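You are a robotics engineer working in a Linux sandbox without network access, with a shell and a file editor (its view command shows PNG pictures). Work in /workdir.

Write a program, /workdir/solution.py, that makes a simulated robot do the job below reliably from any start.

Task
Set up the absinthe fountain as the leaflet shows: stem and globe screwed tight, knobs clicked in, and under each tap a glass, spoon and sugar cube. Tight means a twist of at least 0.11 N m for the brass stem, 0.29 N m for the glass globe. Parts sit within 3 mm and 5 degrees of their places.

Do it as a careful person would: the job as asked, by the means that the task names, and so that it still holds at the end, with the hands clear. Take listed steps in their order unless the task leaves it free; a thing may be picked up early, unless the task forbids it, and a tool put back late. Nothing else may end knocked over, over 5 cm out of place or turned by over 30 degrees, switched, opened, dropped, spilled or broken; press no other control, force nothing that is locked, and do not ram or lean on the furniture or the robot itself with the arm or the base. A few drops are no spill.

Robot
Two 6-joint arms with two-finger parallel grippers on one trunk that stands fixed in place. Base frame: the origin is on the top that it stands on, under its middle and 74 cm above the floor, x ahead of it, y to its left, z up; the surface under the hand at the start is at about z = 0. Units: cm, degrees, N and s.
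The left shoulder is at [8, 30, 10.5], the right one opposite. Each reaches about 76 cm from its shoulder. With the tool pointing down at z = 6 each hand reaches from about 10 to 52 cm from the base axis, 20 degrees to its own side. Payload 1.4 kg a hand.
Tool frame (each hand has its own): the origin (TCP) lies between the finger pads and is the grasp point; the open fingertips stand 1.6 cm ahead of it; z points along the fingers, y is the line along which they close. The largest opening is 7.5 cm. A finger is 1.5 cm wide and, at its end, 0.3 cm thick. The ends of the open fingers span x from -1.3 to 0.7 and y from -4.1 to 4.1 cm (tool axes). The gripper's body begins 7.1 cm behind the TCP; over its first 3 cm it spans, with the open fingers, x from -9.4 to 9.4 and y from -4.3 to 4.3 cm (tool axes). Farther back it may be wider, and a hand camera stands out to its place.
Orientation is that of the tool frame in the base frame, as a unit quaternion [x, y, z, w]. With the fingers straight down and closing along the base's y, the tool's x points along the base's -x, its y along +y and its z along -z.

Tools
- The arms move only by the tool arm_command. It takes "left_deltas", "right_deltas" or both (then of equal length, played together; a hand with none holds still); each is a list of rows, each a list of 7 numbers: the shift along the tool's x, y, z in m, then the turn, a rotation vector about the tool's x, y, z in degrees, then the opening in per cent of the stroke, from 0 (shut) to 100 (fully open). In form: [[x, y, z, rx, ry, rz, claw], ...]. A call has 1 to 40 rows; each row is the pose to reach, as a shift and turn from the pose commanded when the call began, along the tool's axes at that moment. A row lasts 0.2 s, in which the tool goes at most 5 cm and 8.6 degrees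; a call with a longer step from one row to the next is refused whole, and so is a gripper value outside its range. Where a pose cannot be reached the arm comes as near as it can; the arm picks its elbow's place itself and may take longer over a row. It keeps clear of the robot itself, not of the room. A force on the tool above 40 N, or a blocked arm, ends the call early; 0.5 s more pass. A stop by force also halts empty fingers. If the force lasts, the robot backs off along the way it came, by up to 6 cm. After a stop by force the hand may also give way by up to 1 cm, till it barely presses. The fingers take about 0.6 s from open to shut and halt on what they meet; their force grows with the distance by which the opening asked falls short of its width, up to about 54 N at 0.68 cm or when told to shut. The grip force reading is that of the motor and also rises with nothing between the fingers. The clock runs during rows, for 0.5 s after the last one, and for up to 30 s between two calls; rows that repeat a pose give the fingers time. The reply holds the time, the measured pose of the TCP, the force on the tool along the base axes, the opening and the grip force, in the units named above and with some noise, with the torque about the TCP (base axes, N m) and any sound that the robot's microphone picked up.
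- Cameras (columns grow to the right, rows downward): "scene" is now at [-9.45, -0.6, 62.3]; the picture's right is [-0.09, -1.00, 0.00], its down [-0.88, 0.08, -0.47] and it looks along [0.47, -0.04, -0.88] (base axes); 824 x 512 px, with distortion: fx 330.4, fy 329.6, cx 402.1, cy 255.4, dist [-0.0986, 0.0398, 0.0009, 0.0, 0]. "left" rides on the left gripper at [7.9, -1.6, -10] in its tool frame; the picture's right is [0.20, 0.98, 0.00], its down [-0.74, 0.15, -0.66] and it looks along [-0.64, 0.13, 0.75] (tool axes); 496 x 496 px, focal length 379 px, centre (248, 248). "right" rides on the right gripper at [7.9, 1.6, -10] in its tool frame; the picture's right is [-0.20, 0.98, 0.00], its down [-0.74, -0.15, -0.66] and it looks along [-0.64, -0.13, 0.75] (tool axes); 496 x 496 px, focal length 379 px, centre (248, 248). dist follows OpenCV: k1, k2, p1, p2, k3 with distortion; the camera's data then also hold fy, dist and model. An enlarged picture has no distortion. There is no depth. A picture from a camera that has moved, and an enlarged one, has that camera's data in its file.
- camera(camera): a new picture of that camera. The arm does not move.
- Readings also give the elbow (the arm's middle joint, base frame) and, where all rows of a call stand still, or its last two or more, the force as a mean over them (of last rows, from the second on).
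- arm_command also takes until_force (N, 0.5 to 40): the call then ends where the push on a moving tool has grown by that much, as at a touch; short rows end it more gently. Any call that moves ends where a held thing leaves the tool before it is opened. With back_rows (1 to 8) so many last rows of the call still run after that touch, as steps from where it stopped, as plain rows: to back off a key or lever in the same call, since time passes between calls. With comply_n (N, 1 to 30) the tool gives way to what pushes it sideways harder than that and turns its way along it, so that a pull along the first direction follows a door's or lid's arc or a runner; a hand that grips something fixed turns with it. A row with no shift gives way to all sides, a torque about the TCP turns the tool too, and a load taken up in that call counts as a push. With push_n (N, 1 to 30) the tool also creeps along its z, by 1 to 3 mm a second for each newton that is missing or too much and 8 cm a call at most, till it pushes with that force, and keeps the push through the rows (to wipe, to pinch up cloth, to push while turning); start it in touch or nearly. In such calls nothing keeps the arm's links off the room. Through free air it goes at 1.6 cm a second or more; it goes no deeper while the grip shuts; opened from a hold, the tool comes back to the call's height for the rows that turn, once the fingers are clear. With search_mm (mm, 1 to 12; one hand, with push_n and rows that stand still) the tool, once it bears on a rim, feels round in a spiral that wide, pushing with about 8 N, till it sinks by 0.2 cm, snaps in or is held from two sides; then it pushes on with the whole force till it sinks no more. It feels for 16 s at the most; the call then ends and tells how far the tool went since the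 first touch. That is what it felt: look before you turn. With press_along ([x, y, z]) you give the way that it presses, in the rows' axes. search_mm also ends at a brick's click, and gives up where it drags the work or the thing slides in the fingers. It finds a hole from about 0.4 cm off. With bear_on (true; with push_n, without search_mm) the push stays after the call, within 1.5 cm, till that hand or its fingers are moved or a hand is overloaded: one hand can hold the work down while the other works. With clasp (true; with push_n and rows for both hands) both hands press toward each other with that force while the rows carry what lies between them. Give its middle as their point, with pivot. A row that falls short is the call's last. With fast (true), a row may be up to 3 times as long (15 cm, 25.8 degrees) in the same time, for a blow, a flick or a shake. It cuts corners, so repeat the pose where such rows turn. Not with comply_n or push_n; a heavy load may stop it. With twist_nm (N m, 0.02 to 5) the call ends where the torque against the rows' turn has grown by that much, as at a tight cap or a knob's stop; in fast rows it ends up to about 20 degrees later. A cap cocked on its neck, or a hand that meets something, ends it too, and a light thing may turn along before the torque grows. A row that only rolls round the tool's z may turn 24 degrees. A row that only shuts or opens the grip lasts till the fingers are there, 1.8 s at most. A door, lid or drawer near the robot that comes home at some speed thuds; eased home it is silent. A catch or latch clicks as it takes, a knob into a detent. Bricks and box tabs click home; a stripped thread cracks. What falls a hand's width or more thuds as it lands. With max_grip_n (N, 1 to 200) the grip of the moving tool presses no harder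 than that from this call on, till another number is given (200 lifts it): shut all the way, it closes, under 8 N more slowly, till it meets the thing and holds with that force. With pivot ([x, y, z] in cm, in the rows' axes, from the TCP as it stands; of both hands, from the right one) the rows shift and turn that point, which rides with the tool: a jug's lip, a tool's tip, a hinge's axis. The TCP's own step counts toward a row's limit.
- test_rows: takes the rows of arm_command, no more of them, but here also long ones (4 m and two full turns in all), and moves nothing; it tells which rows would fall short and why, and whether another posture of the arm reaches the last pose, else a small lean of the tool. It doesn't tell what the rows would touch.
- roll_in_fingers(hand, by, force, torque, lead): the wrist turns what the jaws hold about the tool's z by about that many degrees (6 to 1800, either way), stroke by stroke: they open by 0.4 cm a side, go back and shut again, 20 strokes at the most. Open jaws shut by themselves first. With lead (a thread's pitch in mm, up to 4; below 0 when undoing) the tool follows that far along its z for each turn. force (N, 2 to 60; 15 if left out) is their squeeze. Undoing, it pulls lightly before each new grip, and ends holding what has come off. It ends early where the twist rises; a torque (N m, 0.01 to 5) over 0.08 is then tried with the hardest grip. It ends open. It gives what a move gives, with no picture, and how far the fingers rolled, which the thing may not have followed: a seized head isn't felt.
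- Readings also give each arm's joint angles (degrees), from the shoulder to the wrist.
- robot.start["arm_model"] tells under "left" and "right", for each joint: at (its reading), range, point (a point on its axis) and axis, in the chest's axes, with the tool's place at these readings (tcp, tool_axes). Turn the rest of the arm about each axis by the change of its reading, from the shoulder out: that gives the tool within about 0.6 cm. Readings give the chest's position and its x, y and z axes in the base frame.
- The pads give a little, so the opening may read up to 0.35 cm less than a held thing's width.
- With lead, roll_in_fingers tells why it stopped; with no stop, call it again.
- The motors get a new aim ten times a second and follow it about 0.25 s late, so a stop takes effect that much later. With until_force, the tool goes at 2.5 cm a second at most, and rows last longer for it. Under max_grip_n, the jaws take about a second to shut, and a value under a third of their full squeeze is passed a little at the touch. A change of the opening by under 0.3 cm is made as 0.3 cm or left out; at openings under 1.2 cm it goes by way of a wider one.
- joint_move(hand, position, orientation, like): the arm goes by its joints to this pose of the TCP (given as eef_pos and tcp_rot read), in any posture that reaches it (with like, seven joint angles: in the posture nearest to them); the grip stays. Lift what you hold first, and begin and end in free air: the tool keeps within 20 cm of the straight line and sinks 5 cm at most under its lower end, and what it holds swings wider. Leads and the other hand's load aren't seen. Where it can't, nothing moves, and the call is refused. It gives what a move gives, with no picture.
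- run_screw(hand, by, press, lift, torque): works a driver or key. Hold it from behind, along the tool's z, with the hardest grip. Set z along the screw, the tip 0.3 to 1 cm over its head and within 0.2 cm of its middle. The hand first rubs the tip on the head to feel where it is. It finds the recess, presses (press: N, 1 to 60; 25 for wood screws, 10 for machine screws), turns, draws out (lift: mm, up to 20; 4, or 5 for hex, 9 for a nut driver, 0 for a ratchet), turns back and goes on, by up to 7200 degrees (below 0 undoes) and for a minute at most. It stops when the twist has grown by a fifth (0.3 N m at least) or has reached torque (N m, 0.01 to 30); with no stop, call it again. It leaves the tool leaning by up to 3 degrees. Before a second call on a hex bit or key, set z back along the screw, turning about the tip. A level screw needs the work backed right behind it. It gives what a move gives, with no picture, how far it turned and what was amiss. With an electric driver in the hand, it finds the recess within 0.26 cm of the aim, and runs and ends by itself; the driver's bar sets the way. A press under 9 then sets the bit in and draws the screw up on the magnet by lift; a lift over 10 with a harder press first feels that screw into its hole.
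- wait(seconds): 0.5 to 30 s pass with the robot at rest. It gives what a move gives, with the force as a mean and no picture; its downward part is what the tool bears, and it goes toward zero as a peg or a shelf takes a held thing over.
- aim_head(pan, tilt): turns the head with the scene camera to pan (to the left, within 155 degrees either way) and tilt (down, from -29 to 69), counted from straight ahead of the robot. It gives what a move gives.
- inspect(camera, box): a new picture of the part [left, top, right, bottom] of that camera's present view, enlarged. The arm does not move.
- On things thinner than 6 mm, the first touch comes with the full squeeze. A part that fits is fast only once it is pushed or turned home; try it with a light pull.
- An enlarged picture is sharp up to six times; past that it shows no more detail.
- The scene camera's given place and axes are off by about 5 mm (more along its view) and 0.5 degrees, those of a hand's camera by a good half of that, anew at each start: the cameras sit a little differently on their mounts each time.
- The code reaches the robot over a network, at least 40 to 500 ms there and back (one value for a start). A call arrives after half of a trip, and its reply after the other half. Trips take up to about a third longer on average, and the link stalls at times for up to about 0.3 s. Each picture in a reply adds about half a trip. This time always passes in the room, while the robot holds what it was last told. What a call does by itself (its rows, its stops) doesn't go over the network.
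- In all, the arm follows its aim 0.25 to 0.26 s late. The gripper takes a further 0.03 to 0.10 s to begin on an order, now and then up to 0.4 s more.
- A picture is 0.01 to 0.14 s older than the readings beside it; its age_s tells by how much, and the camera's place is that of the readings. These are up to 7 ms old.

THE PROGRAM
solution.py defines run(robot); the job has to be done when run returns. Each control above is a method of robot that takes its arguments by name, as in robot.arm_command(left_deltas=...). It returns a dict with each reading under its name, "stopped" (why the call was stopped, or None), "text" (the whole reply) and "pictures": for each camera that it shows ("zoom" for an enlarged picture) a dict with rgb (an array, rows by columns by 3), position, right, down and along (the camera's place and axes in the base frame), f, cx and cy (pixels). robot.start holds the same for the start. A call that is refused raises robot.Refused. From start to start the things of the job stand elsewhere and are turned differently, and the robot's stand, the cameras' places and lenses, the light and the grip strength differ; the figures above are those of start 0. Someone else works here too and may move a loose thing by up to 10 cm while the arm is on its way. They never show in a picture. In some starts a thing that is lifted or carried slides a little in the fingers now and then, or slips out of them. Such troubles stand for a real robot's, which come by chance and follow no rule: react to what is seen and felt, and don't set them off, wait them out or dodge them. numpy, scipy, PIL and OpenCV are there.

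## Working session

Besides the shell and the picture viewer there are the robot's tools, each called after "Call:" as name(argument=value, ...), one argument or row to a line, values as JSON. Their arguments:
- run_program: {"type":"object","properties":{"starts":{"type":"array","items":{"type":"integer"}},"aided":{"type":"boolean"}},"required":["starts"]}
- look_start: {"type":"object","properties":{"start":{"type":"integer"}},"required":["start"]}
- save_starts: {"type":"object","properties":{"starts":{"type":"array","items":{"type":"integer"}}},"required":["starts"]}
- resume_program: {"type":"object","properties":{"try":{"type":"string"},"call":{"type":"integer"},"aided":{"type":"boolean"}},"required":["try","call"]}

Start 0 reads:
time_s: 0.0
left_eef_pos: [39.67, 29.67, 11.72]
left_tcp_rot: [0.0, 1.0, -0.002, -0.008]
left_contact_force: [0.7, -1.1, -0.5]
left_torque: [-0.01, 0.03, 0.02]
left_width: 7.5
left_finger_force: 0.1
left_joint angles: [0.4, 25.2, 0.0, 75.6, 80.1, 89.8, 0.4]
left_elbow: [19.2, 29.9, 34.38]
right_eef_pos: [39.86, -29.69, 12.19]
right_tcp_rot: [-0.002, 1.0, 0.002, -0.01]
right_contact_force: [-0.4, -0.2, -0.2]
right_torque: [0.04, -0.02, -0.02]
right_width: 7.5
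right_finger_force: 0.1
right_joint angles: [0.4, 26.0, 0.0, 73.5, 81.6, 89.8, 0.2]
right_elbow: [19.61, -29.88, 34.19]
chest position: [0.0, 0.0, 10.5]
chest axes: [[1.0, 0.0, 0.0], [0.0, 1.0, 0.0], [0.0, 0.0, 1.0]]
head pan, tilt: [-5.2, 62.1]
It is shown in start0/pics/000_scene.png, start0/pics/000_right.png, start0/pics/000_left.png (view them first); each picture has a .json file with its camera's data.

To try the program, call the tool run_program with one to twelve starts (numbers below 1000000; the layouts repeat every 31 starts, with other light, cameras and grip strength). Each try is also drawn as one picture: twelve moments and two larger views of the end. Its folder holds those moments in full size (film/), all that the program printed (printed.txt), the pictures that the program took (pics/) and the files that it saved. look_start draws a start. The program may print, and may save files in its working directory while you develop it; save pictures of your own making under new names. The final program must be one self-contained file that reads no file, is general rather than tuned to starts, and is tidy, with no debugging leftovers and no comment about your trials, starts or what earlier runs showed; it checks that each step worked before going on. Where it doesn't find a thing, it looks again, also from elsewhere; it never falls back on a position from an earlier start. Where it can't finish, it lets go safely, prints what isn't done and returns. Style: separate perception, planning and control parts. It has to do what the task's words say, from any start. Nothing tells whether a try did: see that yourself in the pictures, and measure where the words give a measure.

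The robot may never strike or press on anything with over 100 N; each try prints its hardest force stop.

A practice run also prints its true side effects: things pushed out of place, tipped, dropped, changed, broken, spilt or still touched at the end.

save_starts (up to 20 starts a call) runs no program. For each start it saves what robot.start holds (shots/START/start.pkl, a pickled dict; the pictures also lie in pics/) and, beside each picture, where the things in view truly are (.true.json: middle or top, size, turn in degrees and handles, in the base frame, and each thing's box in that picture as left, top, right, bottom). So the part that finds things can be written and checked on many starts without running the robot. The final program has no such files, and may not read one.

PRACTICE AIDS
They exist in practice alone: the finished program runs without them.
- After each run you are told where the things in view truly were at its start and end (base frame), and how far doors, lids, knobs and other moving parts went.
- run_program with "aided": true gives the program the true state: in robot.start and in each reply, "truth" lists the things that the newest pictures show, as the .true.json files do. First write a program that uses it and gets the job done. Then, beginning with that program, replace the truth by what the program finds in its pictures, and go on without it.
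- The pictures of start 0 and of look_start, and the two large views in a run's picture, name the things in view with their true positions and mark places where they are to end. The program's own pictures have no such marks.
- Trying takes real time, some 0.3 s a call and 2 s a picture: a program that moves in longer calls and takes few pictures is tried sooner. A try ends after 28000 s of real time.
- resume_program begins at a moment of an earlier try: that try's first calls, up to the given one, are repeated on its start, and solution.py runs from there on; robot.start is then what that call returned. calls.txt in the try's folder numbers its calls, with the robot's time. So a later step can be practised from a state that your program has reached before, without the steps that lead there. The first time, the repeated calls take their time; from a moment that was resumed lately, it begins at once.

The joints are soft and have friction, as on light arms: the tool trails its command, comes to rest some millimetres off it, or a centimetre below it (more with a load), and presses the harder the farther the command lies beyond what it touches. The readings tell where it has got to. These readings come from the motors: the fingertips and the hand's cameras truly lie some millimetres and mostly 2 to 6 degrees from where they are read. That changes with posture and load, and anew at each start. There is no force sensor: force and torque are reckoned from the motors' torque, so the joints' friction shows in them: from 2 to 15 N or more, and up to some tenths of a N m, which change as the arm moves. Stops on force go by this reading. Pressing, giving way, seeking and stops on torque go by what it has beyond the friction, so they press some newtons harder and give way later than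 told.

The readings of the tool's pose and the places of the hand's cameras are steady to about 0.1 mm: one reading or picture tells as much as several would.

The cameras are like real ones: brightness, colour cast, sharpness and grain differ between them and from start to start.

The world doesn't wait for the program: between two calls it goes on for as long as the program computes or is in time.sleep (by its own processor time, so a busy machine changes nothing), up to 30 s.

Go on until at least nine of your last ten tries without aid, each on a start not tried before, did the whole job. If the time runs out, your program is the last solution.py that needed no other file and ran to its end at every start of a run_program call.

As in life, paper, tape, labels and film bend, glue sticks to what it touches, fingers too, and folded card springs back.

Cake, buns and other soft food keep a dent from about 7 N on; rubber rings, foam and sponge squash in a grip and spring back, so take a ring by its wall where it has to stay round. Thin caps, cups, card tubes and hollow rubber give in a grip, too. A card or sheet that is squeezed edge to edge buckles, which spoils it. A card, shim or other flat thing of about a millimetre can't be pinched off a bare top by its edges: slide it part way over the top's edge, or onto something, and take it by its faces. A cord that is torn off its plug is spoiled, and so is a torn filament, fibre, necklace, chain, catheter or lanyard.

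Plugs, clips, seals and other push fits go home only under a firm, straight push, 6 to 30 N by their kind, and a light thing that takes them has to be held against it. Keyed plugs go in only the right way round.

```bash
cd /workdir; ls -laR . | head -50; cat start0/pics/*.json; nproc; free -g; python3 -c "import numpy, scipy, cv2, PIL; print(numpy.__version__, scipy.__version__, cv2.__version__, PIL.__version__)"; python3 --version; pip list 2>/dev/null
```

```text
.:
total 16
drwxr-xr-x  4 agent agent 4096 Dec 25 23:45 .
drwxr-xr-x 22 root  root  4096 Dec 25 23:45 ..
drwxr-xr-x  2 agent agent 4096 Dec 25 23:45 pics
drwxr-xr-x  3 agent agent 4096 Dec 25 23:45 start0

./pics:
total 8
drwxr-xr-x 2 agent agent 4096 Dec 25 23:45 .
drwxr-xr-x 4 agent agent 4096 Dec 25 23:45 ..

./start0:
total 12
drwxr-xr-x 3 agent agent 4096 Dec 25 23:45 .
drwxr-xr-x 4 agent agent 4096 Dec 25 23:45 ..
drwxr-xr-x 2 agent agent 4096 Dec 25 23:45 pics

./start0/pics:
total 1280
drwxr-xr-x 2 agent agent   4096 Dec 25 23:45 .
drwxr-xr-x 3 agent agent   4096 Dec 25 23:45 ..
-rw-r--r-- 1 agent agent    195 Jan  1  1970 000_left.json
-rw-r--r-- 1 agent agent 314053 Jan  1  1970 000_left.png
-rw-r--r-- 1 agent agent    198 Jan  1  1970 000_right.json
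-rw-r--r-- 1 agent agent 366243 Jan  1  1970 000_right.png
-rw-r--r-- 1 agent agent    269 Jan  1  1970 000_scene.json
-rw-r--r-- 1 agent agent 604240 Jan  1  1970 000_scene.png
{"position": [31.93, 28.2, 22.02], "right": [-0.2023, 0.9793, -0.0001], "down": [0.7494, 0.1548, 0.6437], "along": [0.6304, 0.1302, -0.7653], "f": 378.9, "cx": 248.0, "cy": 248.0, "age_s": 0.109}{"position": [32.05, -28.01, 22.46], "right": [0.2002, 0.9797, -0.0006], "down": [0.7514, -0.1532, 0.6419], "along": [0.6288, -0.1289, -0.7668], "f": 378.9, "cx": 248.0, "cy": 248.0, "age_s": 0.106}{"position": [-9.45, -0.6, 62.3], "right": [-0.0913, -0.9958, 0.0], "down": [-0.8804, 0.0807, -0.4673], "along": [0.4653, -0.0426, -0.8841], "f": 330.4, "cx": 402.1, "cy": 255.4, "fy": 329.6, "dist": [-0.0986, 0.0398, 0.0009, 0.0, 0], "model": "radial", "age_s": 0.125}2
               total        used        free      shared  buff/cache   available
Mem:               3           0           3           0           0           3
Swap:              0           0           0
2.3.5 1.16.1 4.12.0 12.3.0
Python 3.13.15
```

View /workdir/start0/pics/000_scene.png

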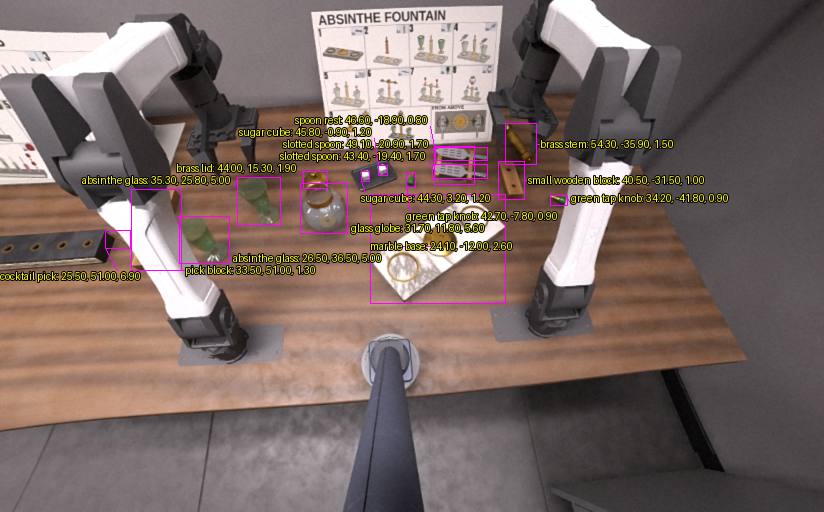

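View /workdir/start0/pics/000_right.png

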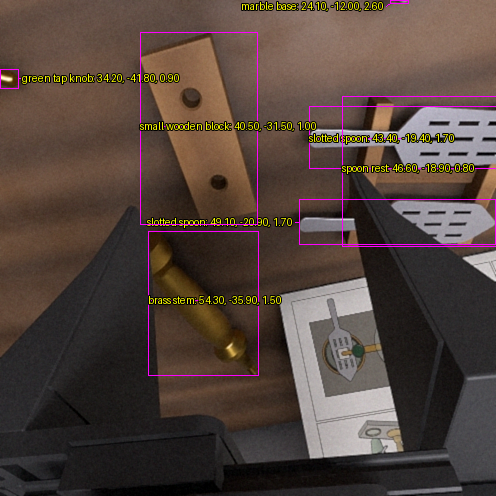

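View /workdir/start0/pics/000_left.png

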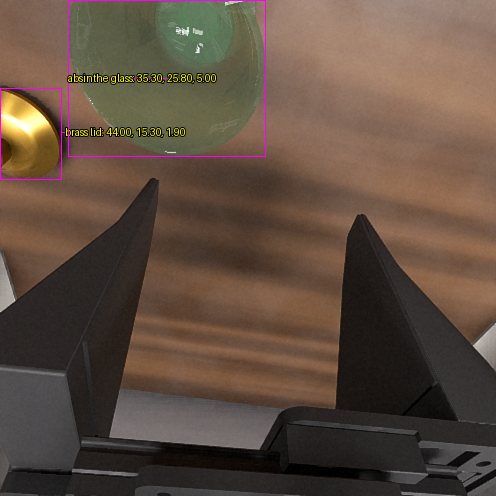

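```bash
cd /workdir; cat > solution.py <<'EOF'
import pickle
def run(robot):
    s = robot.start
    print({k:v for k,v in s.items() if k not in ('pictures',)})
    r = robot.inspect(camera="scene", box=[305,0,510,150])
    print(r['text'])
    for box in ([310,20,410,85],[405,20,505,85],[310,60,410,125],[405,60,505,125],[320,95,410,150],[405,95,505,150],[360,200,515,310],[285,160,365,240],[345,140,500,200],[490,110,580,215],[170,170,290,270]):
        r = robot.inspect(camera="scene", box=box)
    print({k:v for k,v in r.items() if k not in ('pictures',)})
    print({k:(v if k!='rgb' else v.shape) for k,v in r['pictures']['zoom'].items()})
EOF
```

```text
(no output)
```

Call:
run_program(
  starts=[0],
  aided=true,
)

```text
start 0: the program ran to its end; ended at 9 s after 12 calls; force stops 0; side effects: none; picture: runs/001_start0/film.png
truly, at the start (base frame, cm): marble base middle [24.1, -12.0, 2.6], turned 123.0 degrees; brass lid middle [44.0, 15.3, 1.9], turned 40.0 degrees; absinthe glass middle [26.5, 36.5, 5.0], turned -99.0 degrees; slotted spoon middle [43.4, -19.4, 1.7], turned -15.0 degrees; sugar cube middle [44.3, 3.2, 1.2], turned -74.0 degrees; absinthe glass middle [35.3, 25.8, 5.0], turned -146.0 degrees; slotted spoon middle [49.1, -20.9, 1.7], turned -15.0 degrees; sugar cube middle [45.8, -0.9, 1.2], turned -64.0 degrees; brass stem middle [54.3, -35.9, 1.5], turned 14.0 degrees; green tap knob middle [34.2, -41.8, 0.9], turned 171.0 degrees; green tap knob middle [42.7, -7.8, 0.9], turned 90.0 degrees; glass globe middle [31.7, 11.8, 5.6], turned -153.0 degrees; small wooden block middle [40.5, -31.5, 1.0], turned 0.0 degrees; spoon rest middle [46.6, -18.9, 0.8], turned -105.0 degrees; pick block middle [33.5, 51.0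, 1.3], turned 0.0 degrees; cocktail pick middle [25.5, 51.0, 6.9], turned 90.0 degrees
truly, at the end (base frame, cm): marble base middle [24.1, -12.0, 2.6], turned 123.0 degrees; brass lid middle [44.0, 15.3, 1.9], turned 40.0 degrees; absinthe glass middle [26.5, 36.5, 5.0], turned -99.0 degrees; slotted spoon middle [43.4, -19.4, 1.7], turned -15.0 degrees; sugar cube middle [44.3, 3.2, 1.2], turned -74.0 degrees; absinthe glass middle [35.3, 25.8, 5.0], turned -146.0 degrees; slotted spoon middle [49.1, -20.9, 1.7], turned -15.0 degrees; sugar cube middle [45.8, -0.9, 1.2], turned -64.0 degrees; brass stem middle [54.3, -35.9, 1.5], turned 14.0 degrees; green tap knob middle [34.2, -41.8, 0.9], turned 171.0 degrees; green tap knob middle [42.7, -7.8, 0.9], turned 90.0 degrees; glass globe middle [31.7, 11.8, 5.6], turned -153.0 degrees; small wooden block middle [40.5, -31.5, 1.0], turned 0.0 degrees; spoon rest middle [46.6, -18.9, 0.8], turned -105.0 degrees; pick block middle [33.5, 51.0, 1.3], turned 0.0 degrees; cocktail pick middle [25.5, 51.0, 6.9], turned 90.0 degrees
ne, 'text': '4.87 times; it has an f, cx and cy of its own', '4.87 times; it has an f, cx and cy of its own': '', 'truth': [{'name': 'marble base', 'centre': [24.1, -12.0, 2.6], 'size': [28.0, 11.5, 5.1], 'yaw': 123.0, 'tilt': 0, 'foot_top_z': [0.0, 5.1]}, {'name': 'brass lid', 'centre': [44.0, 15.3, 1.9], 'size': [5.6, 5.6, 3.8], 'yaw': 40.0, 'tilt': 0, 'foot_top_z': [0.0, 3.8]}, {'name': 'absinthe glass', 'centre': [26.5, 36.5, 5.0], 'size': [5.8, 5.8, 10.0], 'yaw': -99.0, 'tilt': 0, 'foot_top_z': [0.0, 10.1]}, {'name': 'slotted spoon', 'centre': [43.4, -19.4, 1.7], 'size': [3.6, 13.1, 0.2], 'yaw': -15.0, 'tilt': 0, 'foot_top_z': [1.6, 1.8]}, {'name': 'sugar cube', 'centre': [44.3, 3.2, 1.2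], 'size': [1.6, 1.6, 1.6], 'yaw': -74.0, 'tilt': 0, 'foot_top_z': [0.4, 2.0]}, {'name': 'absinthe glass', 'centre': [35.3, 25.8, 5.0], 'size': [5.8, 5.8, 10.0], 'yaw': -146.0, 'tilt': 0, 'foot_top_z': [0.0, 10.1]}, {'name': 'slotted spoon', 'centre': [49.1, -20.9, 1.7], 'size': [3.6, 13.1, 0.2], 'yaw': -15.0, 'tilt': 0, 'foot_top_z': [1.6, 1.8]}, {'name': 'sugar cube', 'centre': [45.8, -0.9, 1.2], 'size': [1.6, 1.6, 1.6], 'yaw': -64.0, 'tilt': 0, 'foot_top_z': [0.4, 2.0]}, {'name': 'brass stem', 'centre': [54.3, -35.9, 1.5], 'size': [3.2, 3.2, 16.3], 'yaw': 14.0, 'tilt': 90, 'foot_top_z': [-0.1, 3.2]}, {'name': 'green tap knob', 'centre': [34.2, -41.8, 0.9], 'size': [1.8, 1.8, 3.6], 'yaw': 171.0, 'tilt': 93, 'foot_top_z': [-0.2, 2.0]}, {'name': 'green tap knob', 'centre': [42.7, -7.8, 0.9], 'size': [1.8, 1.8, 3.6], 'yaw': 90.0, 'tilt': 93, 'foot_top_z': [-0.2, 2.0]}, {'name': 'glass globe', 'centre': [31.7, 11.8, 5.6], 'size': [9.6, 9.6, 11.2], 'yaw': -153.0, 'tilt': 0, 'foot_top_z': [0.0, 11.2]}, {'name': 'small wooden block', 'centre': [40.5, -31.5, 1.0], 'size': [10.0, 3.6, 2.0], 'yaw': 0.0, 'tilt': 0, 'foot_top_z': [0.0, 2.0]}, {'name': 'spoon rest', 'centre': [46.6, -18.9, 0.8], 'size': [8.8, 9.6, 1.6], 'yaw': -105.0, 'tilt': 0, 'foot_top_z': [0.0, 1.6]}, {'name': 'pick block', 'centre': [33.5, 51.0, 1.3], 'size': [20.0, 4.5, 2.6], 'yaw': 0.0, 'tilt': 0, 'foot_top_z': [0.0, 2.6]}, {'name': 'cocktail pick', 'centre': [25.5, 51.0, 6.9], 'size': [1.5, 1.5, 12.2], 'yaw': 90.0, 'tilt': 0, 'foot_top_z': [0.8, 13.0]}]}
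{'position': array([-9.45, -0.6 , 62.3 ]), 'right': array([-0.0913, -0.9958,  0.    ]), 'down': array([-0.8804,  0.0807, -0.4673]), 'along': array([ 0.4653, -0.0426, -0.8841]), 'f': 1607.8, 'cx': 1279.5, 'cy': 437.6, 'age_s': 0.096, 'rgb': (511, 824, 3)}
```

Call:
save_starts(
  starts=[0,1,2,3,4,5,6,7,8,9,10,11,12,13,14,15],
)

```text
shots/0: start.pkl, pics/000_scene.true.json, pics/000_right.true.json, pics/000_left.true.json
shots/1: start.pkl, pics/000_scene.true.json, pics/000_right.true.json, pics/000_left.true.json
shots/2: start.pkl, pics/000_scene.true.json, pics/000_right.true.json, pics/000_left.true.json
shots/3: start.pkl, pics/000_scene.true.json, pics/000_right.true.json, pics/000_left.true.json
shots/4: start.pkl, pics/000_scene.true.json, pics/000_right.true.json, pics/000_left.true.json
shots/5: start.pkl, pics/000_scene.true.json, pics/000_right.true.json, pics/000_left.true.json
shots/6: start.pkl, pics/000_scene.true.json, pics/000_right.true.json, pics/000_left.true.json
shots/7: start.pkl, pics/000_scene.true.json, pics/000_right.true.json, pics/000_left.true.json
shots/8: start.pkl, pics/000_scene.true.json, pics/000_right.true.json, pics/000_left.true.json
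shots/9: start.pkl, pics/000_scene.true.json, pics/000_right.true.json, pics/000_left.true.json
shots/10: start.pkl, pics/000_scene.true.json, pics/000_right.true.json, pics/000_left.true.json
shots/11: start.pkl, pics/000_scene.true.json, pics/000_right.true.json, pics/000_left.true.json
shots/12: start.pkl, pics/000_scene.true.json, pics/000_right.true.json, pics/000_left.true.json
shots/13: start.pkl, pics/000_scene.true.json, pics/000_right.true.json, pics/000_left.true.json
shots/14: start.pkl, pics/000_scene.true.json, pics/000_right.true.json, pics/000_left.true.json
shots/15: start.pkl, pics/000_scene.true.json, pics/000_right.true.json, pics/000_left.true.json
```

```bash
cd /workdir; ls -R runs/001_start0; cat runs/001_start0/calls.txt; head -c 6000 runs/001_start0/printed.txt; echo; cat shots/0/pics/000_scene.true.json; ls shots/0/pics
```

```text
runs/001_start0:
calls.txt
film
film.png
pics
printed.txt
solution.py

runs/001_start0/film:
00_0s.png
01_0s.png
02_0s.png
03_6s.png
04_6s.png
05_6s.png
06_6s.png
07_6s.png
08_6s.png
09_9s.png
10_9s.png
11_9s.png

runs/001_start0/pics:
000_left.json
000_left.png
000_right.json
000_right.png
000_scene.json
000_scene.png
001_zoom.json
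001_zoom.png
002_zoom.json
002_zoom.png
003_zoom.json
003_zoom.png
004_zoom.json
004_zoom.png
005_zoom.json
005_zoom.png
006_zoom.json
006_zoom.png
007_zoom.json
007_zoom.png
008_zoom.json
008_zoom.png
010_zoom.json
010_zoom.png
011_zoom.json
011_zoom.png
012_zoom.json
012_zoom.png
013_zoom.json
013_zoom.png
1 0.3 s inspect
2 1.1 s inspect
3 1.9 s inspect
4 2.7 s inspect
5 3.5 s inspect
6 4.2 s inspect
7 5.0 s inspect
8 5.8 s inspect
9 6.5 s inspect
10 7.3 s inspect
11 8.0 s inspect
12 8.7 s inspect
{'stopped': None, 'text': 'time_s: 0.0\nleft_eef_pos: [39.67, 29.67, 11.72]\nleft_tcp_rot: [0.0, 1.0, -0.002, -0.008]\nleft_contact_force: [0.7, -1.1, -0.5]\nleft_torque: [-0.01, 0.03, 0.02]\nleft_width: 7.5\nleft_finger_force: 0.1\nleft_joint angles: [0.4, 25.2, 0.0, 75.6, 80.1, 89.8, 0.4]\nleft_elbow: [19.2, 29.9, 34.38]\nright_eef_pos: [39.86, -29.69, 12.19]\nright_tcp_rot: [-0.002, 1.0, 0.002, -0.01]\nright_contact_force: [-0.4, -0.2, -0.2]\nright_torque: [0.04, -0.02, -0.02]\nright_width: 7.5\nright_finger_force: 0.1\nright_joint angles: [0.4, 26.0, 0.0, 73.5, 81.6, 89.8, 0.2]\nright_elbow: [19.61, -29.88, 34.19]\nchest position: [0.0, 0.0, 10.5]\nchest axes: [[1.0, 0.0, 0.0], [0.0, 1.0, 0.0], [0.0, 0.0, 1.0]]\nhead pan, tilt: [-5.2, 62.1]', 'time_s': 0.0, 'left_eef_pos': [39.67, 29.67, 11.72], 'left_tcp_rot': [0.0, 1.0, -0.002, -0.008], 'left_contact_force': [0.7, -1.1, -0.5], 'left_torque': [-0.01, 0.03, 0.02], 'left_width': 7.5, 'left_finger_force': 0.1, 'left_joint angles': [0.4, 25.2, 0.0, 75.6, 80.1, 89.8, 0.4], 'left_elbow': [19.2, 29.9, 34.38], 'right_eef_pos': [39.86, -29.69, 12.19], 'right_tcp_rot': [-0.002, 1.0, 0.002, -0.01], 'right_contact_force': [-0.4, -0.2, -0.2], 'right_torque': [0.04, -0.02, -0.02], 'right_width': 7.5, 'right_finger_force': 0.1, 'right_joint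 angles': [0.4, 26.0, 0.0, 73.5, 81.6, 89.8, 0.2], 'right_elbow': [19.61, -29.88, 34.19], 'chest position': [0.0, 0.0, 10.5], 'chest axes': [[1.0, 0.0, 0.0], [0.0, 1.0, 0.0], [0.0, 0.0, 1.0]], 'head pan, tilt': [-5.2, 62.1], 'truth': [{'name': 'marble base', 'centre': [24.1, -12.0, 2.6], 'size': [28.0, 11.5, 5.1], 'yaw': 123.0, 'tilt': 0, 'foot_top_z': [0.0, 5.1]}, {'name': 'brass lid', 'centre': [44.0, 15.3, 1.9], 'size': [5.6, 5.6, 3.8], 'yaw': 40.0, 'tilt': 0, 'foot_top_z': [0.0, 3.8]}, {'name': 'absinthe glass', 'centre': [26.5, 36.5, 5.0], 'size': [5.8, 5.8, 10.0], 'yaw': -99.0, 'tilt': 0, 'foot_top_z': [0.0, 10.1]}, {'name': 'slotted spoon', 'centre': [43.4, -19.4, 1.7], 'size': [3.6, 13.1, 0.2], 'yaw': -15.0, 'tilt': 0, 'foot_top_z': [1.6, 1.8]}, {'name': 'sugar cube', 'centre': [44.3, 3.2, 1.2], 'size': [1.6, 1.6, 1.6], 'yaw': -74.0, 'tilt': 0, 'foot_top_z': [0.4, 2.0]}, {'name': 'absinthe glass', 'centre': [35.3, 25.8, 5.0], 'size': [5.8, 5.8, 10.0], 'yaw': -146.0, 'tilt': 0, 'foot_top_z': [0.0, 10.1]}, {'name': 'slotted spoon', 'centre': [49.1, -20.9, 1.7], 'size': [3.6, 13.1, 0.2], 'yaw': -15.0, 'tilt': 0, 'foot_top_z': [1.6, 1.8]}, {'name': 'sugar cube', 'centre': [45.8, -0.9, 1.2], 'size': [1.6, 1.6, 1.6], 'yaw': -64.0, 'tilt': 0, 'foot_top_z': [0.4, 2.0]}, {'name': 'brass stem', 'centre': [54.3, -35.9, 1.5], 'size': [3.2, 3.2, 16.3], 'yaw': 14.0, 'tilt': 90, 'foot_top_z': [-0.1, 3.2]}, {'name': 'green tap knob', 'centre': [34.2, -41.8, 0.9], 'size': [1.8, 1.8, 3.6], 'yaw': 171.0, 'tilt': 93, 'foot_top_z': [-0.2, 2.0]}, {'name': 'green tap knob', 'centre': [42.7, -7.8, 0.9], 'size': [1.8, 1.8, 3.6], 'yaw': 90.0, 'tilt': 93, 'foot_top_z': [-0.2, 2.0]}, {'name': 'glass globe', 'centre': [31.7, 11.8, 5.6], 'size': [9.6, 9.6, 11.2], 'yaw': -153.0, 'tilt': 0, 'foot_top_z':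 [0.0, 11.2]}, {'name': 'small wooden block', 'centre': [40.5, -31.5, 1.0], 'size': [10.0, 3.6, 2.0], 'yaw': 0.0, 'tilt': 0, 'foot_top_z': [0.0, 2.0]}, {'name': 'spoon rest', 'centre': [46.6, -18.9, 0.8], 'size': [8.8, 9.6, 1.6], 'yaw': -105.0, 'tilt': 0, 'foot_top_z': [0.0, 1.6]}, {'name': 'pick block', 'centre': [33.5, 51.0, 1.3], 'size': [20.0, 4.5, 2.6], 'yaw': 0.0, 'tilt': 0, 'foot_top_z': [0.0, 2.6]}, {'name': 'cocktail pick', 'centre': [25.5, 51.0, 6.9], 'size': [1.5, 1.5, 12.2], 'yaw': 90.0, 'tilt': 0, 'foot_top_z': [0.8, 13.0]}], 'arm_model': {'left': {'at': [0.4, 25.22, 0.0, 75.61, 80.1, 89.75, 0.37], 'range': [[-148.0, 173.0], [-88.0, 118.0], [0.0, 0.0], [2.0, 175.0], [-88.0, 88.0], [2.0, 178.0], [-118.0, 118.0]], 'point': [[6.0, 30.0, -4.09], [8.0, 29.98, 0.0], [8.0, 29.98, 0.0], [19.25, 29.91, 23.89], [44.44, 29.73, 25.18], [48.27, 29.71, 17.72], [44.26, 29.72, 14.25]], 'axis': [[0.0, 0.0, -1.0], [0.007, 1.0, 0.0], [0.0, 0.0, 0.0], [0.007, 1.0, 0.0], [0.007, 1.0, 0.0], [0.9998, -0.007, -0.016], [0.0161, 0.0042, 0.9999]], 'slides': [False, False, False, False, False, False, False], 'tcp': [39.65, 29.67, 1.22], 'tool_axes': [[-0.9999, 0.0005, 0.0161], [0.0004, 1.0, -0.0042], [-0.0161, -0.0042, -0.9999]]}, 'right': {'at': [0.41, 25.97, 0.0, 73.49, 81.62, 89.84, 0.24], 'range': [[-148.0, 173.0], [-88.0, 118.0], [0.0, 0.0], [2.0, 175.0], [-88.0, 88.0], [2.0, 178.0], [-118.0, 118.0]], 'point': [[6.0, -30.0, -4.09], [8.0, -29.98, 0.0], [8.0, -29.98, 0.0], [19.56, -29.9, 23.74], [44.71, -29.72, 25.63], [48.52, -29.69, 18.16], [44.51, -29.71, 14.7]], 'axis': [[0.0, 0.0, 1.0], [-0.0072, 1.0, 0.0], [0.0, 0.0, 0.0], [-0.0072, 1.0, 0.0], [-0.0072, 1.0, 0.0], [-0.9998, -0.0072, 0.0188], [-0.0188, 0.0027, -0.9998]], 'slides': [False, False, False, False, False, False, False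], 'tcp': [39.86, -29.69, 1.69], 'tool_axes': [[-0.9998, -0.003, 0.0188], [-0.003, 1.0, 0.0028], [-0.0188, 0.0027, -0.9998]]}}}
3.11 times; it has an f, cx and cy of its own
{'stopped': None, 'text': '4.87 times; it has an f, cx and cy of its own', '4.87 times; it has an f, cx and cy of its own': '', 'truth': [{'name': 'marble base', 'centre': [24.1, -12.0, 2.6], 'size': [28.0, 11.5, 5.1], 'yaw': 123.0, 'tilt': 0, 'foot_top_z': [0.0, 5.1]}, {'name': 'brass lid', 'centre': [44.0, 15.3, 1.9], 'size': [5.6, 5.6, 3.8], 'yaw': 40.0, 'tilt': 0, 'foot_top_z': [0.0, 3.8]}, {'name': 'absinthe glass', 'centre': [26.5, 36.5, 5.0], 'size': [5.8, 5.8, 10.0], 'yaw': -99.0, 'tilt': 0, 'foot_top_z': [0.0, 10.1]}, {'name': 'slotted spoon', 'centre': [43.4, -19.4, 1.7], 'size': [3.6, 13.1, 0.2], 'yaw': -15.0, 'tilt': 0, 'foot_top_z': [1.6, 1.8]}, {'name': 'sugar cube', 'centre': [44.3, 3.2, 1.2], 'size': [1.6, 1.6, 1.6], 'yaw': -74.0, 'tilt': 0, 'foot_top_z': [0.4, 2.0]}, {'name': 'absinthe glass', 'centre': [35.3, 25.8, 5.0], 'size': [5.8, 5.8, 10.0], 'yaw': -146.0, 'tilt': 0, 'foot_top
{"time_s": 0.0, "things": [{"name": "marble base", "centre": [24.1, -12.0, 2.6], "size": [28.0, 11.5, 5.1], "yaw": 123.0, "tilt": 0, "foot_top_z": [0.0, 5.1], "box": [370, 194, 505, 303]}, {"name": "brass lid", "centre": [44.0, 15.3, 1.9], "size": [5.6, 5.6, 3.8], "yaw": 40.0, "tilt": 0, "foot_top_z": [0.0, 3.8], "box": [303, 171, 327, 188]}, {"name": "absinthe glass", "centre": [26.5, 36.5, 5.0], "size": [5.8, 5.8, 10.0], "yaw": -99.0, "tilt": 0, "foot_top_z": [0.0, 10.1], "box": [179, 216, 229, 263]}, {"name": "slotted spoon", "centre": [43.4, -19.4, 1.7], "size": [3.6, 13.1, 0.2], "yaw": -15.0, "tilt": 0, "foot_top_z": [1.6, 1.8], "box": [432, 164, 487, 178]}, {"name": "sugar cube", "centre": [44.3, 3.2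, 1.2], "size": [1.6, 1.6, 1.6], "yaw": -74.0, "tilt": 0, "foot_top_z": [0.4, 2.0], "box": [361, 171, 369, 181]}, {"name": "absinthe glass", "centre": [35.3, 25.8, 5.0], "size": [5.8, 5.8, 10.0], "yaw": -146.0, "tilt": 0, "foot_top_z": [0.0, 10.1], "box": [237, 177, 280, 225]}, {"name": "slotted spoon", "centre": [49.1, -20.9, 1.7], "size": [3.6, 13.1, 0.2], "yaw": -15.0, "tilt": 0, "foot_top_z": [1.6, 1.8], "box": [435, 147, 487, 160]}, {"name": "sugar cube", "centre": [45.8, -0.9, 1.2], "size": [1.6, 1.6, 1.6], "yaw": -64.0, "tilt": 0, "foot_top_z": [0.4, 2.0], "box": [378, 165, 387, 175]}, {"name": "brass stem", "centre": [54.3, -35.9, 1.5], "size": [3.2, 3.2, 16.3], "yaw": 14.0, "tilt": 90, "foot_top_z": [-0.1, 3.2], "box": [505, 123, 536, 164]}, {"name": "green tap knob", "centre": [34.2, -41.8, 0.9], "size": [1.8, 1.8, 3.6], "yaw": 171.0, "tilt": 93, "foot_top_z": [-0.2, 2.0], "box": [550, 195, 567, 205]}, {"name": "green tap knob", "centre": [42.7, -7.8, 0.9], "size": [1.8, 1.8, 3.6], "yaw": 90.0, "tilt": 93, "foot_top_z": [-0.2, 2.0], "box": [406, 172, 415, 187]}, {"name": "glass globe", "centre": [31.7, 11.8, 5.6], "size": [9.6, 9.6, 11.2], "yaw": -153.0, "tilt": 0, "foot_top_z": [0.0, 11.2], "box": [300, 183, 347, 233]}, {"name": "small wooden block", "centre": [40.5, -31.5, 1.0], "size": [10.0, 3.6, 2.0], "yaw": 0.0, "tilt": 0, "foot_top_z": [0.0, 2.0], "box": [498, 161, 524, 199]}, {"name": "spoon rest", "centre": [46.6, -18.9, 0.8], "size": [8.8, 9.6, 1.6], "yaw": -105.0, "tilt": 0, "foot_top_z": [0.0, 1.6], "box": [434, 146, 474, 184]}, {"name": "pick block", "centre": [33.5, 51.0, 1.3], "size": [20.0, 4.5, 2.6], "yaw": 0.0, "tilt": 0, "foot_top_z": [0.0, 2.6], "box": [131, 189, 181, 270]}, {"name": "cocktail pick", "centre": [25.5, 51.0, 6.9], "size": [1.5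, 1.5, 12.2], "yaw": 90.0, "tilt": 0, "foot_top_z": [0.8, 13.0], "box": [105, 230, 130, 248]}]}000_left.json
000_left.png
000_left.true.json
000_right.json
000_right.png
000_right.true.json
000_scene.json
000_scene.png
000_scene.true.json
```

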